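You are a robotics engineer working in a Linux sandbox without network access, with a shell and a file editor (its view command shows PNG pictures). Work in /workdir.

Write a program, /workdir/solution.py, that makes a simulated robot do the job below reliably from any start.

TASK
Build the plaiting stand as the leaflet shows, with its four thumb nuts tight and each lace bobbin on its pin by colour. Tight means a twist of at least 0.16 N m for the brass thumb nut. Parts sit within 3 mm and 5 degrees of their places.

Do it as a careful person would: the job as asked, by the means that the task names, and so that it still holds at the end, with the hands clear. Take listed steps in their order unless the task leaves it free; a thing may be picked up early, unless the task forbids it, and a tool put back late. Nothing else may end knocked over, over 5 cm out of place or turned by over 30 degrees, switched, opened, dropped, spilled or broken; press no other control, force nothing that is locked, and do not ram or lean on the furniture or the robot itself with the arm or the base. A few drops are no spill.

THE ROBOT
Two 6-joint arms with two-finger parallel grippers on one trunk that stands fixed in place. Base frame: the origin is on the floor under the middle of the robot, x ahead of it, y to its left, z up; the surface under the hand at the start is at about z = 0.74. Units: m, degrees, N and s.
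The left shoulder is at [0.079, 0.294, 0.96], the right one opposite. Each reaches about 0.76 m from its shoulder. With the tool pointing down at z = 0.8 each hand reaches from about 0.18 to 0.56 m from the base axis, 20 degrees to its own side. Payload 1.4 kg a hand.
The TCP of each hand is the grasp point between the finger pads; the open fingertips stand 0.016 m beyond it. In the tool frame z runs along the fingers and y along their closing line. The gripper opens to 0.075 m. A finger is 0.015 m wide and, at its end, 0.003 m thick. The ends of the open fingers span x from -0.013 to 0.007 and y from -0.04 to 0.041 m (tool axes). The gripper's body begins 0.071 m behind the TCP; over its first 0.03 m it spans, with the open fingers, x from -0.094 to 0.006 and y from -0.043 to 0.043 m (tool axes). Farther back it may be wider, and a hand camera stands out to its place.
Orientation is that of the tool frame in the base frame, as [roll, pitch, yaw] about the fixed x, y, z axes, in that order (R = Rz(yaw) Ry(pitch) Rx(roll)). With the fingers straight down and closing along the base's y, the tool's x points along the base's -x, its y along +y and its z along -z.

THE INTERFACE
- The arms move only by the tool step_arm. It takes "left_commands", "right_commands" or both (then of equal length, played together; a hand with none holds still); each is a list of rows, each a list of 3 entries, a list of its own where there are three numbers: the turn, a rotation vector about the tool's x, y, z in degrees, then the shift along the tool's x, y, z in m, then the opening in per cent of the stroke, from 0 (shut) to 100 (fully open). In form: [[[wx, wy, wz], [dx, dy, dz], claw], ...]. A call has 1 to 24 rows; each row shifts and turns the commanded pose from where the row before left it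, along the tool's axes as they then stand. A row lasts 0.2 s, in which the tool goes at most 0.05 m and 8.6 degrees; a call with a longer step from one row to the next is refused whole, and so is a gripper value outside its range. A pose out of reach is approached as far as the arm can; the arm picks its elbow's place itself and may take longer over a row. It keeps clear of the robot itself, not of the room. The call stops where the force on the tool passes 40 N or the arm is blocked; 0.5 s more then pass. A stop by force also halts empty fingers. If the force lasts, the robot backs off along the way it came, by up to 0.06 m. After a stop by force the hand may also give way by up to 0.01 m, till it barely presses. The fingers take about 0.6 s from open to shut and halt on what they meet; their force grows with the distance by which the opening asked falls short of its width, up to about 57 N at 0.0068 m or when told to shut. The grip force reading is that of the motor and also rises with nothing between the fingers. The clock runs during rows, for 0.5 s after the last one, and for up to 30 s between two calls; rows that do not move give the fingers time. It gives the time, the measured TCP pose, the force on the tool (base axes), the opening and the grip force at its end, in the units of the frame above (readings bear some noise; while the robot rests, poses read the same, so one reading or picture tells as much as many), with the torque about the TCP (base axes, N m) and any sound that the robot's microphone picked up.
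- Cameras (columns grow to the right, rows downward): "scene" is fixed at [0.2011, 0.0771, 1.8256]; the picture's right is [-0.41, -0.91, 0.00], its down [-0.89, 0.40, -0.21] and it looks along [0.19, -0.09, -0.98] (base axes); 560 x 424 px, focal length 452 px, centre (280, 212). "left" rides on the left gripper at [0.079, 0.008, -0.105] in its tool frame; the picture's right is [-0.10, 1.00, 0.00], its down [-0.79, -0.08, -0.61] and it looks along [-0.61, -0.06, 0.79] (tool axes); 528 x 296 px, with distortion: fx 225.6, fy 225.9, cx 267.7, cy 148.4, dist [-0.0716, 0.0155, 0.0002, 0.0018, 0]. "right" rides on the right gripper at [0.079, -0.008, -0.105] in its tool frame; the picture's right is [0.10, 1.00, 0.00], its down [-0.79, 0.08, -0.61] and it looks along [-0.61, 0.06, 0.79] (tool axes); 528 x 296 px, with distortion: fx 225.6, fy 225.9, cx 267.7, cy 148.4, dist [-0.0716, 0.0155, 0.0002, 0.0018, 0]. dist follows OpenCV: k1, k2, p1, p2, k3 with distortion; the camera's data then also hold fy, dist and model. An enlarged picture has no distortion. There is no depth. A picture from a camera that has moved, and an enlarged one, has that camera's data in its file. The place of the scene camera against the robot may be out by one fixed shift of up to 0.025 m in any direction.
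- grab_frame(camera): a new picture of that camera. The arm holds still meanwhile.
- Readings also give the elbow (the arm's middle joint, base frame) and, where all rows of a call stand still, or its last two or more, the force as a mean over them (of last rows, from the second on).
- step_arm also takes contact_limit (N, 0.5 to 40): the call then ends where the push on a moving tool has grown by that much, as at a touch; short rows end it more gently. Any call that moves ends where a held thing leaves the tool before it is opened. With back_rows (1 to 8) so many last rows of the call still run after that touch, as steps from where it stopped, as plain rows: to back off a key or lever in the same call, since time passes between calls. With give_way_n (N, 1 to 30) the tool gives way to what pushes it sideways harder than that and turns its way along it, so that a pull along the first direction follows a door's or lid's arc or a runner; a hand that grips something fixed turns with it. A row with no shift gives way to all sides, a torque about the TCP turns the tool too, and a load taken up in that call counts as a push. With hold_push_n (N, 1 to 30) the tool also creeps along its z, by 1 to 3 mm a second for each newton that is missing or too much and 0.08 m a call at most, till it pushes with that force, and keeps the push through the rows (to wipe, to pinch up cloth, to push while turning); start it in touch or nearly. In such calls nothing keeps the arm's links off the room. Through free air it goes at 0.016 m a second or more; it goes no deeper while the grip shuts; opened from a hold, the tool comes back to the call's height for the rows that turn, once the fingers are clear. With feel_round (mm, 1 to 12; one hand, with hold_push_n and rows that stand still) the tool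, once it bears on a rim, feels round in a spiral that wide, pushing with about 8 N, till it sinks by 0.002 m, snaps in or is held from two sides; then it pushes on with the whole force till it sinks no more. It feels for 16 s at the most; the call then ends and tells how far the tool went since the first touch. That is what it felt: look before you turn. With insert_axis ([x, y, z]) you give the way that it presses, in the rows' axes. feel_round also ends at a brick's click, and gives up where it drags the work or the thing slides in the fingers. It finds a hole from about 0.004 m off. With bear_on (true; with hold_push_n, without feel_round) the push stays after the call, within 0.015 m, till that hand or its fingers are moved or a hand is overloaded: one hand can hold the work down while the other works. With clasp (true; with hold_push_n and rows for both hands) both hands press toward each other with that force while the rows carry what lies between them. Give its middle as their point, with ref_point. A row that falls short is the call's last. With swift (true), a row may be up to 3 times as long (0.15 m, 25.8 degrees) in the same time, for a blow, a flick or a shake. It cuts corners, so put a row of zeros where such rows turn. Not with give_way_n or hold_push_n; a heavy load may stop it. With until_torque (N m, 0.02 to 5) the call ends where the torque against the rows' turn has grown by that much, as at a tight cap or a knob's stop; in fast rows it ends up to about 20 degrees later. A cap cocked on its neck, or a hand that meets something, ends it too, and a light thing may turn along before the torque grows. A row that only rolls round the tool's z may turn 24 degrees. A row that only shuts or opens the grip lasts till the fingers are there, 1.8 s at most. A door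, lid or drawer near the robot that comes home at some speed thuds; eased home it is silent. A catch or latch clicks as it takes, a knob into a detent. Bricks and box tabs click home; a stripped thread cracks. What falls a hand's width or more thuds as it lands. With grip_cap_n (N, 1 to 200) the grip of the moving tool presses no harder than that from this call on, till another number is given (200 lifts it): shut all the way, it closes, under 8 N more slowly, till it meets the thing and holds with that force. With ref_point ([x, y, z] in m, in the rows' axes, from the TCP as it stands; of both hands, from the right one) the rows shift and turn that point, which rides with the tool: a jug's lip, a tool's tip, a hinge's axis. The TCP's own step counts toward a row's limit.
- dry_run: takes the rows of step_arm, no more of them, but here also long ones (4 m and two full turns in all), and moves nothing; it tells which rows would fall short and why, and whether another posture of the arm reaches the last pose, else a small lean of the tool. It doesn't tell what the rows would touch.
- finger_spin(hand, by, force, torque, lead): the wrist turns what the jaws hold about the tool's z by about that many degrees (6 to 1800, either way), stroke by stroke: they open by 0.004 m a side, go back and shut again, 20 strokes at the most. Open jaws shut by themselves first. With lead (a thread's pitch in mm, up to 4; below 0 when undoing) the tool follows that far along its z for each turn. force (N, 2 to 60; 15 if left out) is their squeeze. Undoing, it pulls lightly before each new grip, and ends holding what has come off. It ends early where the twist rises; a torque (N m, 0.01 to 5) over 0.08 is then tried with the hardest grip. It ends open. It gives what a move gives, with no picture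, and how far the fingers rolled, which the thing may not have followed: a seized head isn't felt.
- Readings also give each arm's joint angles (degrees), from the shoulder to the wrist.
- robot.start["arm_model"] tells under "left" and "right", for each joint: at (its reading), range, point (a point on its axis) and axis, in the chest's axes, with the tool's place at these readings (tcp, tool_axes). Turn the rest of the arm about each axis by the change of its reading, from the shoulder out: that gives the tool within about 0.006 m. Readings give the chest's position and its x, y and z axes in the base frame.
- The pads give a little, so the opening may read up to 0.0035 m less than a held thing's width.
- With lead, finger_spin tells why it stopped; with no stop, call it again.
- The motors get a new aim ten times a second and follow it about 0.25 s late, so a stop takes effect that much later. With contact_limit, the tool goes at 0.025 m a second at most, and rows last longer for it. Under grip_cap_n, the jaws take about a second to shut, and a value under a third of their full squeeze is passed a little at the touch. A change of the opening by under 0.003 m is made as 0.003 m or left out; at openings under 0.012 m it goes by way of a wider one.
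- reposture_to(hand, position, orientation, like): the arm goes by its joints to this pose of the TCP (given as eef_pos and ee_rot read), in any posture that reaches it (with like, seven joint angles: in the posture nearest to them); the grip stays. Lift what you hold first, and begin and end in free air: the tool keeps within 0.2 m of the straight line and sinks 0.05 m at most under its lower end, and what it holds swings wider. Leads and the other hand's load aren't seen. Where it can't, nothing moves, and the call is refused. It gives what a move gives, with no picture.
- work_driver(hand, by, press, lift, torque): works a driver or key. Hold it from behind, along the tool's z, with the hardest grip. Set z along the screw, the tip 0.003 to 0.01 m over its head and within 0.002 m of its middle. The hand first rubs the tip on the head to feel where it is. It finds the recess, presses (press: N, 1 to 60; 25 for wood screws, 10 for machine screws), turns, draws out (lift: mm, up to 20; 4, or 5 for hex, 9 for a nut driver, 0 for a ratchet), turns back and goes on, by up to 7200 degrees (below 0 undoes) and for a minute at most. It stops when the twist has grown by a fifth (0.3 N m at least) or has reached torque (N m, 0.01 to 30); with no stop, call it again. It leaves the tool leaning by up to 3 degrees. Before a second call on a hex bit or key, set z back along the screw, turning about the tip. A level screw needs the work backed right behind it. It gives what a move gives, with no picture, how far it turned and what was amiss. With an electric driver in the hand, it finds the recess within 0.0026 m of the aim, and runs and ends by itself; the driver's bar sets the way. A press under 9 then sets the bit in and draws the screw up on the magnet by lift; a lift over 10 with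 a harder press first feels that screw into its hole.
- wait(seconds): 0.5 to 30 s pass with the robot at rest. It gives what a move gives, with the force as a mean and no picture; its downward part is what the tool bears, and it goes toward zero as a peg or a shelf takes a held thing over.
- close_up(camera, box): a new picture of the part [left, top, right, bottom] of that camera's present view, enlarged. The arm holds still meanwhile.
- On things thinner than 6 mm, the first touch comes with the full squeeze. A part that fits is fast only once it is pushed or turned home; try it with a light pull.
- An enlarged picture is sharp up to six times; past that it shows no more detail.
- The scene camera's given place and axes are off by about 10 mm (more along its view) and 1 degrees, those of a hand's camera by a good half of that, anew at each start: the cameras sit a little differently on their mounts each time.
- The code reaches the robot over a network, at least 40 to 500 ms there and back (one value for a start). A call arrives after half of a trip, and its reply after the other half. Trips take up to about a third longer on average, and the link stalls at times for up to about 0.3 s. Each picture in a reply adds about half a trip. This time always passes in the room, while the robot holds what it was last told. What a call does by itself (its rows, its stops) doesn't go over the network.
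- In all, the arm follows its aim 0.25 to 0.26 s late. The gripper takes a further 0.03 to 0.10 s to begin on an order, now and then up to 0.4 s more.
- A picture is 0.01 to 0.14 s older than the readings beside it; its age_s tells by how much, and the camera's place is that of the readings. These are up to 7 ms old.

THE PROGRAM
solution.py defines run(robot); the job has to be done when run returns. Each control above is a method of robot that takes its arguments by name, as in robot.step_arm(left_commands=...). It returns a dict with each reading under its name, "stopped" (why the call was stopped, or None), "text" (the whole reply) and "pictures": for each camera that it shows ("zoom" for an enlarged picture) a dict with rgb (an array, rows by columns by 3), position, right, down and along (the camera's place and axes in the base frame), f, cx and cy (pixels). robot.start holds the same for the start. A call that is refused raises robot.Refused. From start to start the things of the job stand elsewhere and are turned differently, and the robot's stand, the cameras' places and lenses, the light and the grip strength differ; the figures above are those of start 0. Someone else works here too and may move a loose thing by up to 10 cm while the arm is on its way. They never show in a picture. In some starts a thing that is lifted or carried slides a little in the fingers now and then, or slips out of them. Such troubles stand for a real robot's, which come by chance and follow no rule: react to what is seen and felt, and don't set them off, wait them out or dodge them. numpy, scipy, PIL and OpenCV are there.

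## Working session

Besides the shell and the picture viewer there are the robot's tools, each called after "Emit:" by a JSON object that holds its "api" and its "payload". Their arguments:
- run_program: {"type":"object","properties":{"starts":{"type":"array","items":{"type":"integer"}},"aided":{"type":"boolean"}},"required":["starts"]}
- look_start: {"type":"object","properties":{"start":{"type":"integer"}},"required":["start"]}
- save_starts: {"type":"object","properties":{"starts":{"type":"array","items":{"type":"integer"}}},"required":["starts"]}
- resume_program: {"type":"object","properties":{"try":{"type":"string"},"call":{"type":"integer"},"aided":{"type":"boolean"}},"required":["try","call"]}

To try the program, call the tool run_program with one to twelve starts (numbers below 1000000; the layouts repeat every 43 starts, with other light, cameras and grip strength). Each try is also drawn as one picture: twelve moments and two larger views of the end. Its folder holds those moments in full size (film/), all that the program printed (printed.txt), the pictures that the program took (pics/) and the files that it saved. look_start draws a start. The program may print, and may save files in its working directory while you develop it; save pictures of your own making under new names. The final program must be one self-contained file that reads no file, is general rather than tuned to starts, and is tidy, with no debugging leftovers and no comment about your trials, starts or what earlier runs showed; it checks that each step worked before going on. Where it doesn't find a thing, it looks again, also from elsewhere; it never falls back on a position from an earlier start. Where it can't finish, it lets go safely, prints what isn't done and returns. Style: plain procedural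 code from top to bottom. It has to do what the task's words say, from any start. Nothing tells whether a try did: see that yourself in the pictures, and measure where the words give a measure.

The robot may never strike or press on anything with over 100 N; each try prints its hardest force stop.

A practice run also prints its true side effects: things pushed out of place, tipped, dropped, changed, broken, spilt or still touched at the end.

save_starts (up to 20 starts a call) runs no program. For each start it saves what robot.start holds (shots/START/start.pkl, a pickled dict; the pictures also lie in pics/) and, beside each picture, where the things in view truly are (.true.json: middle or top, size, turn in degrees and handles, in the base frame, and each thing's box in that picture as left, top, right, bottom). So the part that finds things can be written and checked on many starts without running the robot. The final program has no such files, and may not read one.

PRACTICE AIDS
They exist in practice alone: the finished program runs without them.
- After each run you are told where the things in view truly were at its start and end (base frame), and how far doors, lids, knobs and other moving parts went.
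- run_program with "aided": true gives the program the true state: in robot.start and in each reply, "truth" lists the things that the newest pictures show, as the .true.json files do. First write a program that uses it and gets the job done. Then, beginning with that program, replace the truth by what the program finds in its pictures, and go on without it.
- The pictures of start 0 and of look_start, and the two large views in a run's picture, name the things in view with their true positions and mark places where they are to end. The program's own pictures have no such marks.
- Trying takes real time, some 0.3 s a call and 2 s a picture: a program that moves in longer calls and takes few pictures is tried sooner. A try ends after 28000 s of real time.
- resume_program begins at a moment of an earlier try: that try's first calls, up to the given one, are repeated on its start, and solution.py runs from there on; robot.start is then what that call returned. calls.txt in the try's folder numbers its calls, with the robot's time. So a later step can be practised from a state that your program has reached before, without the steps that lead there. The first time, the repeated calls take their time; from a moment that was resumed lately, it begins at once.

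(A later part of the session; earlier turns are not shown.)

```bash
cd /workdir/src; cat f_find.py g_grip.py
```

```text
# ---------------------------------------------------------------- finding the parts

TINTS = {"black": (55, 53, 54), "teal": (50, 130, 140), "red": (135, 53, 51), "orange": (200, 116, 66)}
OVERVIEW = [(-60, -150), (-230, -150), (-230, 40), (-70, 40), (-230, 230), (-230, 420), (-60, 420), (-60, 590), (-230, 590)]


def of_kind(name):
    return [p for p in S.parts if p.kind.name == name]


def loose(name):
    return [p for p in of_kind(name) if p.seat is None]


def missing(k):
    return k.count - len(of_kind(k.name))


def forget(part):
    S.parts = [p for p in S.parts if p is not part]


def floor_under(p):
    """The height of the table, the board, the foot or the seated top, whichever bears a thing at p."""
    x, y, _ = act(inv(S.rack), p) / MM
    u, v, w = act(inv(S.foot), p) / MM
    if np.hypot(u, v) < 85 and w > 100 and any(top.seat for top in of_kind("top")):
        return TOP_Z
    if max(abs(u), abs(v)) < 75:
        return FOOT_Z
    return BOARD_Z if abs(x + 130) < 174 and abs(y - 226) < 369 else TABLE_Z


def rest_height(k, R):
    return k.half * abs(R[2, 2]) + k.radius * np.hypot(R[0, 2], R[1, 2])


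def attitudes(k, upset):
    """The ways in which a part may lie: upright, or else every other way."""
    if k.name == "leg":
        return [rz(yaw) @ ry(90) for yaw in range(0, 360, 8)] * upset
    if not upset:
        return [np.eye(3)]
    if k.name == "top":
        return [rz(yaw) @ ry(12) for yaw in range(0, 360, 90)]
    tilted = [rz(yaw) @ ry(slope) for yaw in range(0, 360, 45) for slope in (22, 45)]
    lying = [rz(yaw) @ ry(90) for yaw in range(0, 180 if k.flips else 360, 15)]
    return tilted + lying + [ry(180)] * (not k.flips)


def on_ray(pic, p, z):
    eye = pic.eye[:3, 3]
    return eye + (p - eye) * (z - eye[2]) / (p[2] - eye[2])


def candidates(shape, pic, poses, reach):
    """Scores and places for a shape in the picture, within reach of each of the poses; the best come first."""
    found = []
    for T in poses:
        cells = grid(reach + 0.035, 0.07) + T[:3, 3]
        for cell in cells[inside(pic, pixels(pic, cells), -40)]:
            shifts = grid(0.036, 1.5 * length(cell - pic.eye[:3, 3]) / pic.f + 0.5 * MM)
            scores = scan(shape, pose(T[:3, :3], cell), pic, shifts, 1.6, (), 5)
            found += [(score, pose(T[:3, :3], cell + d)) for score, d in peaks(scores, shifts, 3, 0.015) if score > 0.25]
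    return sorted(found, key=lambda f: -f[0])


def stands_out(k, T, pic):
    """The share of a part's image that has a colour unlike all that lies round it."""
    uv = pixels(pic, part_balls(k, T)[:, :3])
    middle, rim = uv.mean(0), uv[ConvexHull(uv, qhull_options="QJ").vertices]
    d = np.log(sample(pic.img, middle + 0.7 * (uv[::3] - middle)) + 8)[:, None] - np.log(sample(pic.img, middle + 1.3 * (rim - middle)) + 8)
    unlike = np.linalg.norm(d - 0.65 * d.mean(2, keepdims=True), axis=2) > 0.2
    return float(np.mean(unlike.mean(1) ** 4))


def is_new(k, T, pic, cover):
    """Whether a part may lie at T, in plain view and clear of what is known."""
    p = T[:3, 3]
    return (inside(pic, pixels(pic, p), 10) and act(inv(S.rack), p)[0] < 0.09
            and abs(p[2] - rest_height(k, T) - floor_under(p)) < 0.025 and unhidden(pic, p[None] + 2 * MM * UP, cover)[0])


def tint_of(k, T, pic, others):
    """The colour of a part's upper face, or of its side where it lies."""
    a = np.arange(0, 360, 15) * DEG
    face = np.column_stack([0.6 * k.radius * np.cos(a), 0.6 * k.radius * np.sin(a), k.half * np.sign(T[2, 2]) + 0 * a])
    side = np.outer(np.cos(a), 0.6 * k.half * UP)
    return colour(pic, act(T, face if abs(T[2, 2]) > 0.6 else side), others)


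def hue_gap(tint, name):
    return length(np.diff(np.log(tint / TINTS[name])))


def colour_fits(k, tint):
    if tint is None:
        return False
    if k.name == "guide":
        return tint.min() > 120 and tint.max() < 1.4 * tint.min()
    if k.name == "bobbin":
        return hue_gap(tint, "black") > 0.3 or tint.max() < 110
    return tint[0] > 1.2 * tint[2] or tint.min() > 200


def measure(k, T, pics, others, reach=0.0):
    """Fits a loose part near the pose T; where it stands flat, its height is taken from what bears it."""
    doubt = [12, 12, 12, 10, 10, 10]
    if reach and lean(T) < 3:
        doubt = [12, 12, 4, 1.5, 1.5, 10]
    T, share = locate(k.shape, T, pics, doubt, reach, others) if reach else fit(k.shape, T, pics, doubt, (5, 4, 3, 2, 2), others)
    if k.flips and T[2, 2] < 0:
        T = T @ pose(ry(180))
    level = floor_under(T[:3, 3]) + k.half
    if lean(T) < 20 and abs(T[2, 3] - level) < 0.05 * length(T[:3, 3] - pics[0].eye[:3, 3]):
        flat = pose(rz(heading(T[:3, 0])), on_ray(pics[0], T[:3, 3], level))
        flat, flat_share = fit(k.shape, flat, pics, [10, 10, 1, 0.3, 0.3, 5], (5, 3, 2, 2), others)
        if flat_share > share - 0.16:
            return flat, flat_share
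    return T, share


def likely_places(k, pic, upset):
    """The few poses in the picture that look most like a part of the kind."""
    below = on_ray(pic, act(pic.eye, [*(np.array(pic.img.shape[1::-1]) / 2 - pic.c) / pic.f, 1]), BOARD_Z - 4 * MM)
    areas = [(below + 0.018 * UP * (k.name == "top"), 0.25)]
    areas += [(np.r_[S.foot[:2, 3], z], 0.07) for z in (FOOT_Z, TOP_Z) if S.dropped and k.name != "top"]
    cover, rated, kept = things() + pic.hands, [], []
    for centre, reach in areas:
        poses = [pose(R, centre + rest_height(k, R) * UP) for R in attitudes(k, upset)]
        for score, T in candidates(DISC if k.name == "top" else k.shape, pic, poses, reach)[:600]:
            rated.append((score * (0.2 + stands_out(k, T, pic)), T))
    for _, T in sorted(rated, key=lambda r: -r[0])[:100]:
        if len(kept) < missing(k) + 4 and sum(length(T[:3, 3] - X[:3, 3]) < 0.012 for X in kept) <= 2 * upset:
            kept += [T] * bool(is_new(k, T, pic, cover))
    return kept


def discover(k, pics, upset, least=0.62):
    """Takes note of the parts of a kind that the pictures show and that are not known yet."""
    found, cover = [], things()
    for pic in pics if missing(k) else []:
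        for T in likely_places(k, pic, upset):
            if k.name == "top":
                T = fit(DISC, T, [pic], [12, 12, 12, 5, 5, 0.1], others=cover)[0]
                T = max((T @ pose(rz(a)) for a in range(-45, 45, 2)), key=lambda X: scan(TOP, X, pic, grid(0, 1), 2.0)[0])
            T, share = measure(k, T, [pic], cover)
            shown = share_shown(k.shape, T, pic, cover)
            found.append((share - 0.4 * max(0, 0.9 - shown) - max(0, 0.2 + 0.3 * upset - stands_out(k, T, pic)), T, pic))
    for share, T, pic in sorted(found, key=lambda f: -f[0]):
        tint = tint_of(k, T, pic, things())
        if share > 0.5 and is_new(k, T, pic, things()) and colour_fits(k, tint): log("   seen", k.name, round(share, 2), round(stands_out(k, T, pic), 2), (T[:3, 3] / MM).round(), round(lean(T)), tint.round(), missing(k))  #DBG
        if missing(k) and share > least and is_new(k, T, pic, things()) and colour_fits(k, tint):
            S.parts.append(Record(kind=k, T=T, tint=tint, seat=None))


def find_rack():
    guess = np.r_[S.foot[:2, 3] + [0.085, -0.23], BOARD_Z]
    for aside, slant in ((0, 15), (30, 25), (-30, 25), (0, 35)):
        pic = snap(go_and_see(guess + 0.04 * UP, 0.3, aside=aside, slant=slant), guess + 0.05 * UP, 0.45)
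        places = candidates(FULL_RACK, pic, [pose(rz(yaw), guess) for yaw in range(-6, 7, 3)], 0.07)[:8]
        fits = [fit(FULL_RACK, T, [pic], [10, 10, 3, 0.4, 0.4, 3]) for _, T in places]
        T, share = max(fits + [(None, 0)], key=lambda f: f[1])
        log("rack", share)  #DBG
        if share > 0.6:
            show("rack", [pic], [(FULL_RACK, T)])  #DBG
            S.rack = pose(rz(heading(T[:3, 0])), [*T[:2, 3], BOARD_Z])
            S.parts += [Record(kind=KINDS["leg"], T=S.rack @ shift(0, y * MM, 0.069), tint=None, seat=None) for y in RACK_YS]
            return
    raise Trouble("the rack with the legs is not to be found")


def wide_views(places, aside=0, slant=0):
    pics = []
    for p in places:
        try:
            pics.append(snap(go_and_see(p, 0.3, aside=aside, slant=slant), p, 0.42))
        except Trouble:
            continue
    return pics


def search(kinds, near=None, pics=(), rounds=3):
    """Looks for the missing parts of the kinds: in the pictures, round the point near, then all over the board."""
    board = [act(S.rack, np.array([x, y, 0]) * MM) for x, y in OVERVIEW]
    tours = [([], 0, 0), ([near], 0, 0), ([near], 50, 20), ([near], -50, 20)] * (near is not None)
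    tours += [(board, 0, 0), (board[::-1], 40, 15), (board, -40, 15)][:rounds]
    for n, (places, aside, slant) in enumerate(tours):
        if any(missing(k) for k in kinds):
            views = wide_views(places, aside, slant) if places else pics
            for upset, k in itertools.product((False, True), kinds):
                discover(k, views, upset, 0.76 if upset and (n < len(tours) - 1 or not rounds) else 0.62)
            if views: show("search", views, [(p.kind.shape, p.T) for p in S.parts])  #DBG


def survey():
    find_rack()
    S.keep_off = [(WALL + box(400, 600, 0, 50, -100, 226), S.rack)]
    search(list(KINDS.values()), rounds=2)
    S.keep_off = [(WALL + PEGS, S.rack)]


# ---------------------------------------------------------------- planning a grip

TILTS = range(-50, 81, 5)
MARGIN = 5 * MM    # between an open finger and the part


def grip_pose(k, tilt, height, side=1):
    """The tool's pose in the frame of a part that it holds with the fingers tilted."""
    R = tool_pose(np.zeros(3), 0, tilt)[:3, :3]
    corner, other_corner = R @ TIP, R @ (TIP - [13 * MM, 0, 0])
    behind = np.interp(tilt, [-30, 0, 90], [6, 7.5, -7.5]) * MM
    return pose(R, [-behind - corner[0], side * k.aside, height - min(corner[2], other_corner[2])])


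def turns_of(k):
    return [pose(rz(a)) for a in range(0, 360, 90 if k.square else 15)]


def strain(hand, T, rise):
    """How awkward the tool pose T and the rise above it are for the arm."""
    low, high = (joints(hand, X) - ARM[hand].offset for X in (T, shift(z=rise) @ T))
    slack = np.min([low - LIMITS[:, 0], LIMITS[:, 1] - low, high - LIMITS[:, 0], LIMITS[:, 1] - high], 0)
    if slack.min() < 4:
        return np.inf
    return (max(0, 14 - slack.min()) + max(0, 30 - slack[2]) / 3 + abs(low[4] - 90) / 6 + abs(low[5]) / 20
            + 20 * max(0, T[2, 2] + 0.6))


def easiest(hand, part, poses, grip, world, opening, rise):
    """Of the poses of a part, the one at which the hand can best hold and see it, and its cost."""
    best = np.inf, None
    for cost, P in sorted(((strain(hand, P @ grip, rise), P) for P in poses), key=lambda o: o[0]):
        if cost < best[0] and room_around(hand, P @ grip, world, opening) > 0.4 * MM:
            free = min(room_around(hand, shift(z=z) @ P @ grip, world, opening) for z in (5 * MM, 0.02))
            if free > 2.5 * MM:
                lifted = shift(z=0.012) @ P
                seen = unhidden(Record(eye=lifted @ grip @ ARM[hand].mount), part_balls(part.kind, lifted)[::5, :3], things(part))
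                best = min(best, (cost + 5 * max(0, 6.5 - free / MM) + 20 * (1 - seen.mean()), P), key=lambda b: b[0])
    return best


def plan_move(part, start, goals, rise):
    """The best hand and grip to take a part from the pose start to one of the poses goals, or None."""
    k, world, best = part.kind, solids(part), None
    opening = min(k.width + 2 * MARGIN, STROKE)
    ends = [start, start @ pose(ry(180))] if k.flips and lean(start) > 50 else [start]
    starts = [P @ X for P in ends for X in turns_of(k)]
    goals = [P @ X for P in goals for X in turns_of(k)]
    options = itertools.product(TILTS, enumerate(k.grips), (1, -1) if k.aside else (1,), SIDE)
    for cost, tilt, height, side, hand in sorted((abs(t - 10) / 3 + 3 * i, t, h, s, hand) for t, (i, h), s, hand in options):
        if best and cost >= best.cost:
            break
        grip = grip_pose(k, tilt, height, side)
        there, Q = easiest(hand, part, goals, grip, world, opening, rise)
        if Q is not None and not (best and cost + there >= best.cost):
            here, P = easiest(hand, part, starts, grip, world, opening, 0.045)
            if P is not None and not (best and cost + there + here >= best.cost):
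                best = Record(cost=cost + there + here, hand=hand, grip=grip, start=P, goal=Q, opening=opening, tilt=tilt)
    if best: log("plan", k.name, best.hand, "tilt", best.tilt, "cost", round(best.cost, 1), "yaws", round(heading(best.start[:3, 0])), round(heading(best.goal[:3, 0])))  #DBG
    return best


# ---------------------------------------------------------------- picking up

def check_neighbours(part, pic):
    """Follows the loose parts that the picture should show, and forgets those that are gone."""
    for other in [p for p in S.parts if p.seat is None and p is not part and p.kind.radius < 0.05 and not p.kind.square]:
        cover, rim = things(other), part_balls(other.kind, other.T)[:, :3]
        if inside(pic, pixels(pic, rim), 8).all() and unhidden(pic, rim + 2 * MM * UP, cover + pic.hands).mean() > 0.9:
            T, share = measure(other.kind, other.T, [pic], cover, 0.008)
            if share < 0.4:
                log("   gone:", other.kind.name, other.T[:3, 3], share)  #DBG
                forget(other)
            elif share > 0.6 and length(T[:3, 3] - other.T[:3, 3]) > 3 * MM:
                other.T = T


def inspect(part, plan):
    """Measures the part from just above its grip. Returns whether the plan still holds."""
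    k, hand = part.kind, plan.hand
    take_turn(hand)
    travel(hand, shift(z=0.04) @ plan.start @ plan.grip, plan.opening)
    count, wide = len(S.parts), snap(hand, plan.start[:3, 3], 0.3)
    close = snap(hand, plan.start[:3, 3], 0.07 + max(2.2 * k.radius, 3.4 * k.half))
    T, share = measure(k, plan.start, [close], things(part), 0.012)
    log("inspect", k.name, round(share, 2), (gap(T, plan.start) / np.repeat([MM, DEG], 3)).round(1))  #DBG
    show("inspect_" + k.name, [wide, close], [(k.shape, T)], things(part))  #DBG
    if share < 0.5:
        forget(part)
    else:
        tint = tint_of(k, T, close, things(part))
        part.T, part.tint = T, part.tint if tint is None else tint
    check_neighbours(part, wide)
    moved = gap(T, plan.start)
    plan.start = T
    if len(S.parts) < count:
        search([k for k in KINDS.values() if missing(k)], part.T[:3, 3], [wide], rounds=0)
        return False
    return length(moved[:3]) < 6 * MM and length(moved[3:]) < 6 * DEG


def squared(k, hold, grip):
    """The part's pose in the tool as the closed jaws centre and align it."""
    planned = inv(grip)
    d = gap(hold, planned)
    return nudge(planned, d * [1, 0, 1, 0, 1, 0])


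def take(part, plan):
    """Grips the part and lifts it clear."""
    k, hand, arm = part.kind, plan.hand, ARM[plan.hand]
    goal = plan.start @ plan.grip
    if glide(hand, shift(z=0.012) @ goal, 0.012) or settle(hand, shift(z=0.012) @ goal, 2 * MM, 3 * MM) > 4 * MM or glide(hand, goal, 0.004):
        raise Trouble(f"the way to the {k.name} is blocked")
    settle(hand, goal, 1.2 * MM, 1.0 * MM, 3)
    before = tool(hand)
    log("   at grip", (gap(before, goal) / np.repeat([MM, DEG], 3)).round(1))  #DBG
    if before[2, 3] - goal[2, 3] > 3 * MM:
        raise Trouble(f"the fingers do not get round the {k.name}")
    stand_still(hand, 1, 0.0)
    log("   closed", arm.gap, S.reply[hand + "_grip_force"], (gap(tool(hand), before) / np.repeat([MM, DEG], 3)).round(1))  #DBG
    if abs(arm.gap + 1.5 * MM - k.width) > 3.5 * MM:
        stand_still(hand, 1, plan.opening)
        raise Trouble(f"the {k.name} is not between the fingers")
    arm.part, arm.hold, arm.held = part, squared(k, inv(tool(hand)) @ plan.start, plan.grip), arm.gap
    glide(hand, shift(z=0.03) @ tool(hand), 0.006)
```

```bash
cd /workdir/src; cat h_place.py i_nuts.py dbg.py build.py; cat exp/d2.py exp/d6.py exp/d7.py
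```

```text
# ---------------------------------------------------------------- measuring the stand and the held part

def seat(name, x, y, z, lead, colour=None):
    """A part's place in the foot's frame. The part begins to engage at the height lead over that place."""
    return Record(kind=KINDS[name], p=np.array([x, y, z]) * MM, lead=lead * MM, colour=colour)


STUDS = sum((pin(2.95, 2.05, 114, 124, x, y) for x, y in CORNERS), [])
SEATS = ([seat("weight", 0, 0, z + 6, 30.2 - z) for z in (0, 12)]
         + [seat("leg", x, y, 55, 14) for x, y in CORNERS]
         + [seat("top", 0, 0, 107, 24)]
         + [seat("nut", x, y, 120, 10) for x, y in CORNERS]
         + [seat("guide", 0, 0, 111.5, 13)]
         + [seat("bobbin", x, y, 131, 18, c) for (x, y), c in zip(PINS, PIN_COLOURS)])


def seated():
    return [p for p in S.parts if p.seat]


def place_of(seat):
    return S.foot @ shift(*seat.p)


def in_hand(hand):
    return tool(hand) @ ARM[hand].hold


def stand_shape():
    """The storey of the stand that is being built, in the foot's frame."""
    upper = [p for p in seated() if p.seat.p[2] > 0.1]
    return sum((shifted(p.kind.shape, p.seat.p) for p in upper or seated()), STUDS if upper else FOOT)


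def view_stand(hand, at, doubt):
    """Measures anew where the stand is, in a picture round the point at. doubt is how far it may be off, in mm."""
    pic, shape = snap(hand, at, 0.27), stand_shape()
    cover = [(p.kind.shape, in_hand(hand) if p is ARM[hand].part else p.T) for p in S.parts if not p.seat]
    known = S.foot if doubt < 2 else pose(rz(heading(S.foot[:3, 0])), [*S.foot[:2, 3], FOOT_Z])
    T, share = locate(shape, known, [pic], doubt * np.array([1, 1, 0.5, 0.1, 0.1, 0.4]), 3 * doubt * MM, cover)
    log("   stand", round(share, 2), round(share_shown(shape, T, pic, cover), 2), (gap(T, S.foot) / np.repeat([MM, DEG], 3)).round(2))  #DBG
    show("stand", [pic], [(shape, T)], cover)  #DBG
    if share > 0.45:
        S.foot = T
        for p in seated():
            p.T = place_of(p.seat)
    return pic


def view_hold(hand):
    """Measures anew how the part sits between the fingers."""
    arm, T = ARM[hand], tool(hand)
    k, held = arm.part.kind, in_hand(hand)
    shape, focus = (k.shape + tenon(-55), act(held, -0.045 * UP)) if k.name == "leg" else (k.shape, held[:3, 3])
    pic = snap(hand, focus, 0.085 + 2.2 * k.radius)
    seen, share = locate(shape, held, [pic], [1.2, 0.5, 1.2, 0.5, 0.8, 0.5], 0.007, things(), T[:3, :3])
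    log("   hold", round(share, 2), (gap(inv(T) @ seen, arm.hold) / np.repeat([MM, DEG], 3)).round(2))  #DBG
    show("hold", [pic], [(shape, seen)], things())  #DBG
    if share > 0.5:
        arm.hold = inv(T) @ seen
    return share > 0.5


def mouth_of(k, T):
    return act(T, -k.half * UP)


def miss_of(hand, seat):
    """From the seat to the held part, at the part's lower end."""
    return mouth_of(seat.kind, in_hand(hand)) - mouth_of(seat.kind, place_of(seat))


def sight(hand, seat, doubt):
    """Measures the stand and the held part from where the hand is."""
    view_stand(hand, mouth_of(seat.kind, place_of(seat)), doubt)
    view_hold(hand)


# ---------------------------------------------------------------- setting a part on the stand

RUN_UP = np.array([0.6, 1.0, 1.2, 1.2, 1.2, 1.0])   # degrees from which each joint comes in
OFFSETS = grid(6 * MM, 0.3 * MM)                    # where the seat may be, from where it is seen


def over(hand, seat, turned, d):
    """The tool pose that puts the held part at the offset d from its seat."""
    return shift(*d) @ place_of(seat) @ turned @ inv(ARM[hand].hold)


def land(hand, goal, beyond=()):
    """Comes down to the pose goal and beyond, each joint from its own side, so that friction acts alike every time."""
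    way = np.where(joints(hand, goal) > joints(hand, shift(z=0.01) @ goal), 1, -1)
    way[[0, 4, 5]] = 1
    steps = [(13, 1), (13, 1), (10.5, 0.7), (8, 0.4), (6, 0.15), (4, 0), (2, 0), (0, 0)] + [(-z, 0) for z in beyond]
    path = [forward(hand, joints(hand, shift(z=z * MM) @ goal) - k * way * RUN_UP) for z, k in steps]
    return drive(hand, [shift(z=7 * MM) @ tool(hand)] + path, free=False)


def likely_offset(hand, seat, blocked):
    """Where the seat most likely is, given the misses at which the part came down on its rim.

    One camera tells least about the distance along its line of sight; the height of the rim tells more."""
    ray = mouth_of(seat.kind, in_hand(hand)) - camera(hand)[:3, 3]
    ahead = ray[:2] / length(ray[:2])
    along, across = OFFSETS[:, :2] @ ahead, OFFSETS[:, :2] @ [ahead[1], -ahead[0]]
    slope = length(ray[:2]) / max(-ray[2], 0.02)
    height = np.median([miss[2] for miss in blocked]) - seat.lead + 0.4 * MM
    chance = 1 / (1 + (along / (2.5 * MM)) ** 2 + (across / MM) ** 2) ** 2
    chance /= 1 + ((along + slope * height) / (slope * MM + 0.7 * MM)) ** 2
    for miss in blocked:
        chance *= 1 - 0.7 * np.exp(-(np.linalg.norm(OFFSETS - miss * [1, 1, 0], axis=1) / (1.1 * MM)) ** 4)
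    side = int(len(OFFSETS) ** 0.5)
    return OFFSETS[cv2.GaussianBlur(chance.reshape(side, side), (0, 0), 2.5).argmax()]


def sink(hand, seat, drift):
    """Lowers the engaged part for as long as it follows. Returns whether it got to its seat."""
    while True:
        height = miss_of(hand, seat)[2]
        goal = nudge(shift(z=-min(height + 3 * MM, 0.011)) @ tool(hand), -drift)
        drive(hand, line(tool(hand), goal, 0.003), free=False)
        left = miss_of(hand, seat)[2]
        log("   sink", (miss_of(hand, seat) / MM).round(1), S.reply[hand + "_force"])  #DBG
        if left < 1.5 * MM or left > height - 1.5 * MM:
            return left < 3.5 * MM


def engage(hand, seat, turned):
    """Brings the held part onto its pin or into its hole, going round again where it comes down beside it."""
    goal = over(hand, seat, turned, (seat.lead + 0.01) * UP)
    land(hand, goal)
    drift, offset, blocked = gap(tool(hand), goal), np.zeros(3), []
    sight(hand, seat, 1.0 if seat.kind.name == "top" else 3.0)
    checkpoint("hover_" + seat.kind.name)  #DBG
    for attempt in range(20):
        goal = over(hand, seat, turned, seat.lead * UP + offset)
        land(hand, nudge(goal, -drift), (2, 4.5, 7, 9))
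        log("   attempt", attempt, (miss_of(hand, seat) / MM - seat.lead / MM * UP).round(1), "offset", (offset / MM).round(1), "drift", (drift / np.repeat([MM, DEG], 3)).round(1), S.reply[hand + "_force"], S.reply["time_s"])  #DBG
        if miss_of(hand, seat)[2] < seat.lead - 5 * MM and sink(hand, seat, drift):
            return True
        drift[:2] += 0.4 * gap(tool(hand), goal)[:2]
        sight(hand, seat, 1.0)
        blocked.append(miss_of(hand, seat))
        offset = likely_offset(hand, seat, blocked)
        log("      seen", (miss_of(hand, seat) / MM - seat.lead / MM * UP).round(1))  #DBG
    return False


def let_go(hand, opening):
    """Takes the load off the arm, opens the fingers and lifts them."""
    arm = ARM[hand]
    drive(hand, [tool(hand)], free=False)
    stand_still(hand, 1, opening)
    arm.part = None
    glide(hand, shift(z=0.04) @ tool(hand), 0.008)


def set_down(part, plan, seat):
    hand, arm = plan.hand, ARM[plan.hand]
    turned = inv(place_of(seat)) @ plan.goal
    travel(hand, over(hand, seat, turned, (seat.lead + 0.02) * UP))
    if not engage(hand, seat, turned):
        raise Trouble(f"the {part.kind.name} does not go in")
    let_go(hand, plan.opening)
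    part.seat, part.T = seat, place_of(seat)
    pic = view_stand(hand, part.T[:3, 3], 2.0)
    T, share = fit(part.kind.shape, part.T, [pic], [3, 3, 3, 3, 3, 3], (6, 4, 3, 2), things(part))
    log("   placed", round(share, 2), (gap(T, part.T) / np.repeat([MM, DEG], 3)).round(1))  #DBG


# ---------------------------------------------------------------- tightening the thumb nuts

NUT_OPENING = 0.035
NUT_SQUEEZE = 15.0    # N; the pads slip on the nut before its thread is overloaded


def plan_strokes(nut):
    """The hand, grip and yaws of the widest clockwise stroke round a nut."""
    world, p, best = solids(nut), place_of(nut.seat)[:3, 3], None
    for hand, tilt in itertools.product(SIDE, range(15, 56, 5)):
        grip = grip_pose(nut.kind, tilt, -2 * MM)

        def possible(yaw):
            T = pose(rz(yaw), p) @ grip
            return (min(room(hand, T), room(hand, shift(z=0.02) @ T)) > 7 and joints(hand, T)[2] > 42
                    and room_around(hand, T, world, NUT_OPENING) > 3 * MM)

        for usable, yaws in itertools.groupby(bearing(hand, p) + np.arange(80, -81, -5), possible):
            yaws = list(yaws)
            worth = min(yaws[0] - yaws[-1], 120) - tilt
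            if usable and len(yaws) > 4 and (best is None or worth > best.worth):
                spare = max(0, (yaws[0] - yaws[-1] - 120) / 2)
                best = Record(worth=worth, hand=hand, grip=grip, first=yaws[0] - spare, last=yaws[-1] + spare)
                best.tilt = tilt  #DBG
    if best is None:
        raise Trouble("a thumb nut is out of reach for turning")
    return best
import os, pickle, time  #DBG
np.set_printoptions(precision=4, suppress=True, linewidth=200)  #DBG
SHOWN = [0]  #DBG
def log(*a):  #DBG
    with open("log.txt", "a") as f: print(*a, file=f)  #DBG
def overlay(pic, items, others=(), scale=1):  #DBG
    im = cv2.resize(np.clip(pic.img, 0, 255).astype(np.uint8), None, fx=scale, fy=scale, interpolation=cv2.INTER_CUBIC)  #DBG
    for k, (m, T) in enumerate(items):  #DBG
        rest = [it for j, it in enumerate(items) if j != k]  #DBG
        for u, v in visible(m, T, pic, 5, rest + list(others) + pic.hands)[1]:  #DBG
            cv2.circle(im, (int(((u + .5) * scale - .5) * 16), int(((v + .5) * scale - .5) * 16)), 8, [(0, 255, 255), (255, 0, 255), (0, 255, 0)][k % 3], -1, cv2.LINE_AA, 4)  #DBG
    return im  #DBG
def show(tag, pics, items, others=()):  #DBG
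    os.makedirs("dbg", exist_ok=True); SHOWN[0] += 1  #DBG
    cv2.imwrite(f"dbg/{SHOWN[0]:03d}_{tag}.jpg", np.hstack([overlay(p, items, others) for p in pics])[..., ::-1], [cv2.IMWRITE_JPEG_QUALITY, 90])  #DBG
    pickle.dump(dict(pics=[{**vars(p), "img": p.img.astype(np.uint8), "fields": {}} for p in pics], items=items, others=list(others)), open(f"dbg/{SHOWN[0]:03d}_{tag}.pkl", "wb"))  #DBG
    log(f"   [{SHOWN[0]:03d}_{tag} t={S.reply['time_s']}]")  #DBG
class Counted:  #DBG
    def __init__(self, robot, n=0): self.robot, self.n, self.start, self.Refused = robot, n, robot.start, robot.Refused  #DBG
    def __getattr__(self, name):  #DBG
        def call(**k):  #DBG
            self.n += 1; return getattr(self.robot, name)(**k)  #DBG
        return call  #DBG
def checkpoint(name):  #DBG
    os.makedirs("ck", exist_ok=True); note(S.robot.wait(seconds=0.5))  #DBG
    keep = {k: v for k, v in vars(S).items() if k not in ("robot", "pics")}  #DBG
    pickle.dump((keep, ARM), open(f"ck/{S.robot.n}_{name}.pkl", "wb")); log(f"== checkpoint {name}: call {S.robot.n} t={S.reply['time_s']}")  #DBG
def restore(robot):  #DBG
    if "arm_model" in robot.start and robot.start["time_s"] == 0: return False  #DBG
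    import glob  #DBG
    for f in sorted(glob.glob("/workdir/runs/*/ck/*.pkl"), key=os.path.getmtime, reverse=True):  #DBG
        keep, arms = pickle.load(open(f, "rb"))  #DBG
        if abs(keep["reply"]["time_s"] - robot.start["time_s"]) < 0.35 and np.allclose([keep["reply"][h + "_eef_pos"] for h in SIDE], [robot.start[h + "_eef_pos"] for h in SIDE], atol=4e-3):  #DBG
            vars(S).update(keep); ARM.update(arms); S.robot = Counted(robot, int(os.path.basename(f).split("_")[0])); S.pics = []  #DBG
            for p in S.parts: p.kind = KINDS[p.kind.name]  #DBG
            note(robot.start); log("restored", f, [np.subtract(keep["reply"][h + "_eef_pos"], robot.start[h + "_eef_pos"]) / MM for h in SIDE]); return True  #DBG
    raise RuntimeError("no checkpoint for this moment")  #DBG
import sys,glob,os
os.chdir('/workdir/src')
files=sorted(glob.glob('[a-z]_*.py'))
final='final' in sys.argv
src=''.join(open(f).read() for f in files)
extra=[a for a in sys.argv[1:] if a.endswith('.py')]
if final: src=''.join(l for l in src.splitlines(True) if '#DBG' not in l)
else: src+='\n\n'+open('dbg.py').read()+''.join('\n\n'+open(e).read() for e in extra)
compile(src,'solution.py','exec')
open('/workdir/solution.py','w').write(src)
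if not final: open('/workdir/dev/sol.py','w').write(src)
print(len(src.splitlines()),'lines')
def fit_part(st):
    plans=[(plan_move(p,p.T,[place_of(st)],st.lead+0.02),p) for p in loose(st.kind.name)]
    plan,part=min([x for x in plans if x[0]],key=lambda x:x[0].cost)
    if not inspect(part,plan): log('plan does not hold')
    take(part,plan)
    set_down(part,plan,st)
    checkpoint('set_'+st.kind.name)
def todo(name):
    seats=[s for s in SEATS if s.kind.name==name and not any(np.allclose(p.seat.p,s.p) and p.kind.name==name for p in seated())]
    if name!='weight': seats.sort(key=lambda s:-min(length(place_of(s)[:2,3]-a.base[:2]) for a in ARM.values()))
    return seats
def run(robot):
    if not restore(robot):
        begin(Counted(robot)); calibrate(); survey(); checkpoint('survey')
    for name in ('weight','leg','top'):
        for st in todo(name): fit_part(st)
def truth(tag):
    r=S.robot.grab_frame(camera='scene')
    log(tag,[{k:v for k,v in t.items() if k not in ('box',)} for t in r.get('truth',[]) if 'nut' in str(t)])
def state(hand,st,tag):
    r=S.reply; log(tag,'t',r['time_s'],'miss',(miss_of(hand,st)/MM).round(1),'F',r[hand+'_force'],'M',r[hand+'_moment'],'gap',r[hand+'_finger_gap'],r['stopped'])
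def run(robot):
    global TILTS
    restore(robot)
    truth('start')
    st=min([s for s in SEATS if s.kind.name=='nut'],key=lambda s:length(place_of(s)[:2,3]-ARM['left'].base[:2]))
    TILTS=[0]
    plans=[(plan_move(p,p.T,[place_of(st)],st.lead+0.02),p) for p in loose('nut')]
    plan,part=min([x for x in plans if x[0]],key=lambda x:x[0].cost)
    inspect(part,plan); take(part,plan); hand=plan.hand
    turned = inv(place_of(st)) @ plan.goal
    travel(hand, over(hand, st, turned, (st.lead + 0.02) * UP))
    goal = over(hand, st, turned, (st.lead + 0.01) * UP)
    land(hand, goal); drift=gap(tool(hand), goal); sight(hand, st, 3.0)
    for i in range(4):
        goal = over(hand, st, turned, st.lead * UP)
        land(hand, nudge(goal, -drift), (2, 4.5, 7, 9)); state(hand,st,'landed')
        drift[:2] += 0.4 * gap(tool(hand), goal)[:2]
        sight(hand, st, 1.0); state(hand,st,'seen'); truth('nut')
        checkpoint('nut_landed')
        if miss_of(hand,st)[2]<st.lead-2.5*MM: break
    log(S.reply['text'])
def nut_height(hand,st,guess):
    pic=view_stand(hand,place_of(st)[:3,3],1.0)
    pic=snap(hand,place_of(st)[:3,3],0.09)
    best=max((fit(NUT,shift(z=z*MM)@place_of(st),[pic],[.3,.3,3,.3,.3,.3],(5,4,3,2,2),[]) for z in (0,1.5,3,4.5,6)),key=lambda g:g[1])
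    show('nut',[pic],[(NUT,best[0])])
    return (gap(best[0],place_of(st))[:3]/MM).round(2),round(best[1],2)
def run(robot):
    restore(robot)
    hand='left'; arm=ARM[hand]
    st=min([s for s in SEATS if s.kind.name=='nut'],key=lambda s:length(place_of(s)[:2,3]-ARM['left'].base[:2]))
    drive(hand,[tool(hand)],free=False)
    part=arm.part; arm.part=None; forget(part)
    for i in range(7):
        t=S.reply['time_s']
        r=note(S.robot.finger_spin(hand=hand,by=360,force=15,lead=1.0,torque=0.2))
        log(i,round(r['time_s']-t,1),r['stopped'],[l for l in r['text'].splitlines() if not l.startswith(('left_','right_','chest','time'))],r['left_eef_pos'],r['left_joint angles'][-1],r['left_finger_gap'],r['left_moment'])
        log('   nut',nut_height(hand,st,0))
```

```bash
cd /workdir; cat runs/031_start17/log.txt | cut -c1-400; tail -30 runs/030_start17/log.txt | cut -c1-300; ls runs/030_start17/ck runs/025_start17/ck
```

```text
restored /workdir/runs/030_start17/ck/283_nut_landed.pkl [array([ 0.3, -0.1, -0.2]), array([0., 0., 0.])]
0 49.5 None ['fingers rolled: 360.0', 'strokes: 3'] [0.4173, 0.0892, 0.9207] -97.7 0.0748 [0.01, 0.01, -0.03]
   stand 0.64 0.68 [ 0.   -1.13  0.11  0.02 -0.   -0.03]
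   [001_stand t=521.5]
   [002_nut t=521.5]
   nut (array([ 0.02, -0.05,  4.83]), 0.44)
1 70.6 None ['fingers rolled: 227.0', 'strokes: 3'] [0.4133, 0.0942, 0.9188] -89.5 0.075 [-0.02, 0.04, 0.02]
   stand 0.61 0.72 [ 0.   -0.04  0.1  -0.    0.   -0.15]
   [003_stand t=592.1]
   [004_nut t=592.1]
   nut (array([ 0.02, -0.03,  4.8 ]), 0.44)
2 65.7 None ['fingers rolled: 212.0', 'strokes: 3'] [0.416, 0.1009, 0.9168] -92.8 0.075 [0.0, 0.0, 0.02]
   stand 0.6 0.7 [ 0.16 -0.36  0.    0.01  0.   -0.14]
   [005_stand t=657.8]
   [006_nut t=657.8]
   nut (array([0.03, 0.01, 3.61]), 0.5)
3 86.6 the grip shut on nothing ['fingers rolled: 182.0', 'strokes: 3', 'stopped: the grip shut on nothing'] [0.4217, 0.1066, 0.9181] 38.1 0.0378 [-0.11, -0.01, 0.13]
   stand 0.17 0.76 [ 0.26  0.05  0.02 -0.    0.01  0.02]
   [007_stand t=744.4]
   [008_nut t=744.4]
   nut (array([-0. ,  0. ,  1.7]), 0.17)
4 19.4 the grip shut on nothing ['fingers rolled: 100.0', 'strokes: 2', 'stopped: the grip shut on nothing'] [0.4164, 0.1193, 0.9206] -34.8 0.0 [0.02, 0.01, -0.01]
   stand 0.57 0.63 [-0.45 -0.37  0.01  0.01 -0.    0.15]
   [009_stand t=763.8]
   [010_nut t=763.8]
   nut (array([-0.05, -0.02,  3.01]), 0.46)
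5 2.7 the jaws are shut, and hold nothing ['fingers rolled: 0.0', 'strokes: 0', 'stopped: the jaws are shut, and hold nothing'] [0.4163, 0.1193, 0.9205] -34.8 0.0 [0.01, 0.0, 0.03]
   stand 0.61 0.64 [-0.29 -0.15 -0.02  0.   -0.    0.15]
   [011_stand t=766.5]
   [012_nut t=766.5]
   nut (array([-0.1 ,  0.02,  3.26]), 0.64)
6 3.0 the jaws are shut, and hold nothing ['fingers rolled: 0.0', 'strokes: 0', 'stopped: the jaws are shut, and hold nothing'] [0.4163, 0.1194, 0.9205] -34.8 0.0 [0.01, 0.02, -0.01]
   stand 0.63 0.64 [-0.01 -0.02  0.01 -0.    0.    0.15]
   [013_stand t=769.5]
   [014_nut t=769.5]
   nut (array([-0.04,  0.01,  3.18]), 0.67)
   [003_hold t=465.2]
landed t 469.1 miss [ 1.  -0.7  5.6] F [0.6, -0.8, 5.6] M [-0.09, 0.09, -0.03] gap 0.0197 None
   stand 0.74 0.58 [ 0.25  0.29 -0.11 -0.01  0.   -0.04]
   [004_stand t=469.1]
   hold 0.65 [ 0.1   0.04 -0.2   0.01 -0.07 -0.  ]
   [005_hold t=469.1]
seen t 469.1 miss [ 0.8 -0.9  6. ] F [0.6, -0.8, 5.6] M [-0.09, 0.09, -0.03] gap 0.0197 None
nut []
== checkpoint nut_landed: call 283 t=471.1
time_s: 471.1
left_eef_pos: [0.4085, 0.1023, 0.924]
left_ee_rot: [178.7, 0.7, 49.9]
left_force: [0.6, -1.4, 4.3]
left_mean force: [0.71, -0.87, 5.09]
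left_moment: [-0.05, 0.13, -0.04]
left_finger_gap: 0.0197
left_grip_force: 54.8
left_joint angles: [35.5, 26.9, 0.0, 83.9, 68.0, 89.2, -94.5]
left_elbow: [0.1731, 0.2191, 1.1959]
right_eef_pos: [0.2452, -0.3881, 1.0023]
right_ee_rot: [-177.8, 6.6, 177.8]
right_force: [0.8, -0.7, 0.6]
right_mean force: [0.7, -0.27, 0.05]
right_moment: [-0.01, 0.03, 0.02]
right_finger_gap: 0.075
right_grip_force: 0.1
right_joint angles: [-21.5, -11.8, 0.0, 109.3, 75.6, 90.0, -19.1]
right_elbow: [0.0279, -0.2881, 1.218]
chest position: [-0.0001, -0.0, 0.9599]
chest axes: [[1.0, 0.0, 0.0001], [0.0, 1.0, 0.0], [-0.0001, 0.0, 1.0]]
runs/025_start17/ck:
117_hover_leg.pkl
124_set_leg.pkl
138_hover_leg.pkl
157_set_leg.pkl
170_hover_leg.pkl
186_set_leg.pkl
202_hover_leg.pkl
227_set_leg.pkl
243_hover_top.pkl
265_set_top.pkl

runs/030_start17/ck:
283_nut_landed.pkl
```

```bash
cd /workdir; cat dev/sheet.py; python3 dev/sheet.py /tmp/a.png 2 2 runs/031_start17/dbg/012_nut.pkl runs/031_start17/dbg/011_stand.pkl runs/031_start17/dbg/002_nut.pkl runs/030_start17/dbg/005_hold.pkl && echo ok
```

```text
import sys,pickle,cv2,numpy as np
def sheet(out,files,cols=3,scale=1.0):
    ims=[]
    for f in files:
        for p in pickle.load(open(f,'rb'))['pics']: ims.append(cv2.resize(p['img'],None,fx=scale,fy=scale,interpolation=cv2.INTER_CUBIC))
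    while len(ims)%cols: ims.append(0*ims[0])
    cv2.imwrite(out,np.vstack([np.hstack(ims[i:i+cols]) for i in range(0,len(ims),cols)])[...,::-1])
if __name__=='__main__': sheet(sys.argv[1],sys.argv[4:],int(sys.argv[2]),float(sys.argv[3]))
ok
```

View /tmp/a.png

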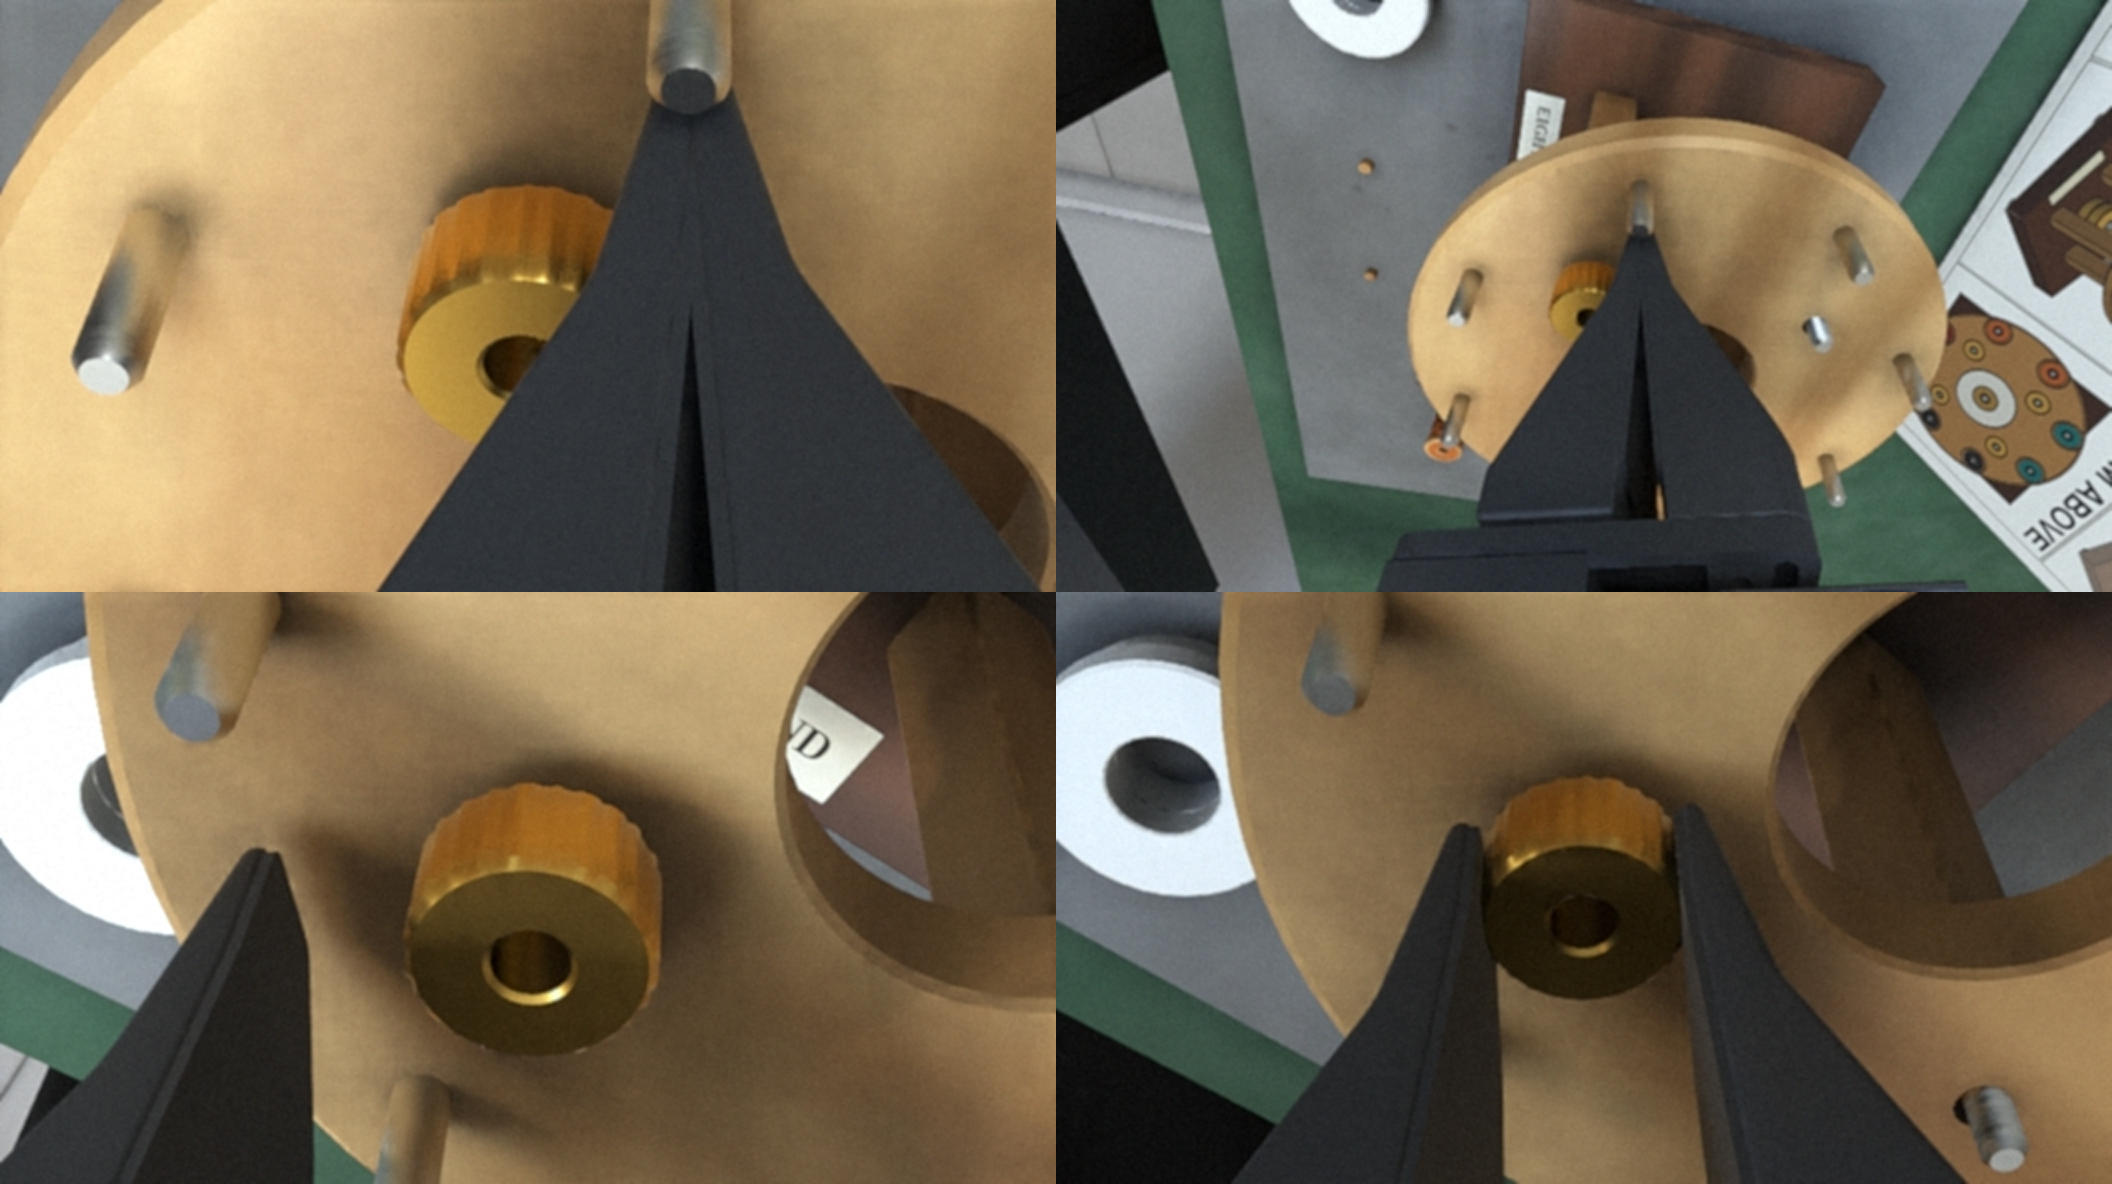

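```bash
cd /workdir; cat dev/shapefit.py | head -60; ls runs/030_start17/dbg runs/029_start17/dbg 2>/dev/null
```

```text
import sys,pickle; sys.path.insert(0,'/workdir/dev')
from sol import *
def loadpics(*files):
    out=[]
    for f in files:
        for p in pickle.load(open(f,'rb'))['pics']:
            r=Record(**p); r.img=r.img.astype(np.float32); r.fields={}; out.append(r)
    return out
def shapefit(fn,par,fixed,pics,T,reaches=(8,6,4,3,3,2,2,2),reach0=0.012,pd=(2,2,2,0.25,0.25,0.25),sym=True):
    """per picture pose; shared params"""
    par=dict(par); names=[k for k in par if k not in fixed]
    Ts=[locate(fn(**par),T,[p],[10,10,10,.5,.5,.01 if sym else 5],reach0)[0] for p in pics]
    for reach in reaches:
        n=len(names); N=n+6*len(pics); H=np.zeros((N,N)); b=np.zeros(N); ssq=[]
        mean=nudge(T,np.mean([gap(t,T) for t in Ts],0))
        for i,(pic,t) in enumerate(zip(pics,Ts)):
            eye=act(inv(t),pic.eye[:3,3]); step=3*length(eye)/pic.f
            sh=fn(**par); P,D,W=outline(sh,eye,step); X=act(t,P); uv=pixels(pic,X)
            ok=inside(pic,uv)&~hidden(sh,eye,P,-0.15*MM)&unhidden(pic,X,pic.hands)
            tt=pixels(pic,X+1e-4*D@t[:3,:3].T)-uv; nn=np.column_stack([-tt[:,1],tt[:,0]]); nn/=np.linalg.norm(nn,axis=1)[:,None]+1e-9
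            J=np.zeros((len(P),N))
            for j,k in enumerate(names):
                P2=outline(fn(**{**par,k:par[k]+1e-5}),eye,step)[0]
                if len(P2)==len(P): J[:,j]=((pixels(pic,act(t,P2))-uv)*nn).sum(1)/1e-5
            for j in range(6):
                d=np.zeros(6); d[j]=1e-6; J[:,n+6*i+j]=((pixels(pic,act(nudge(t,d),P))-uv)*nn).sum(1)/1e-6*(MM if j<3 else DEG)
            off,clear=find_edges(pic,uv[ok],nn[ok],reach); J=J[ok]
            w=W[ok]*clear/(1+(off/max(reach/2,1))**2)**2/max(reach/2,1)**2
            H+=J.T@(J*w[:,None]); b+=J.T@(w*off); ssq.append(round(float((W[ok]*clear*np.exp(-.5*off**2)).sum()/W[ok].sum()),2))
            s=slice(n+6*i,n+6*i+6); tr=np.array(pd,float)**-2; H[s,s]+=np.diag(tr)
            ref=pose(rz(heading(mean[:3,0])),mean[:3,3])
            b[s]+=tr*gap(ref,t)/np.repeat([MM,DEG],3)
        H[:n,:n]+=np.eye(n)*0.3
        d=np.linalg.solve(H,b)
        for j,k in enumerate(names): par[k]+=d[j]
        Ts=[nudge(t,d[n+6*i:n+6*i+6]*np.repeat([MM,DEG],3)) for i,t in enumerate(Ts)]
    print({k:round(v,2) for k,v in par.items()},ssq); print('mean',np.round(mean[:3,3],4),round(heading(mean[:3,0]),2),'spread mm',np.round(np.std([t[:3,3] for t in Ts],0)/MM,1))
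    return par,Ts
def draw(out,shape,pics,Ts,cols=2,scale=1.5):
    ims=[overlay(p,[(shape,t)],scale=scale) for p,t in zip(pics,Ts)]
    while len(ims)%cols: ims.append(0*ims[0])
    cv2.imwrite(out,np.vstack([np.hstack(ims[i:i+cols]) for i in range(0,len(ims),cols)])[...,::-1])
runs/030_start17/dbg:
001_inspect_nut.jpg
001_inspect_nut.pkl
002_stand.jpg
002_stand.pkl
003_hold.jpg
003_hold.pkl
004_stand.jpg
004_stand.pkl
005_hold.jpg
005_hold.pkl
```

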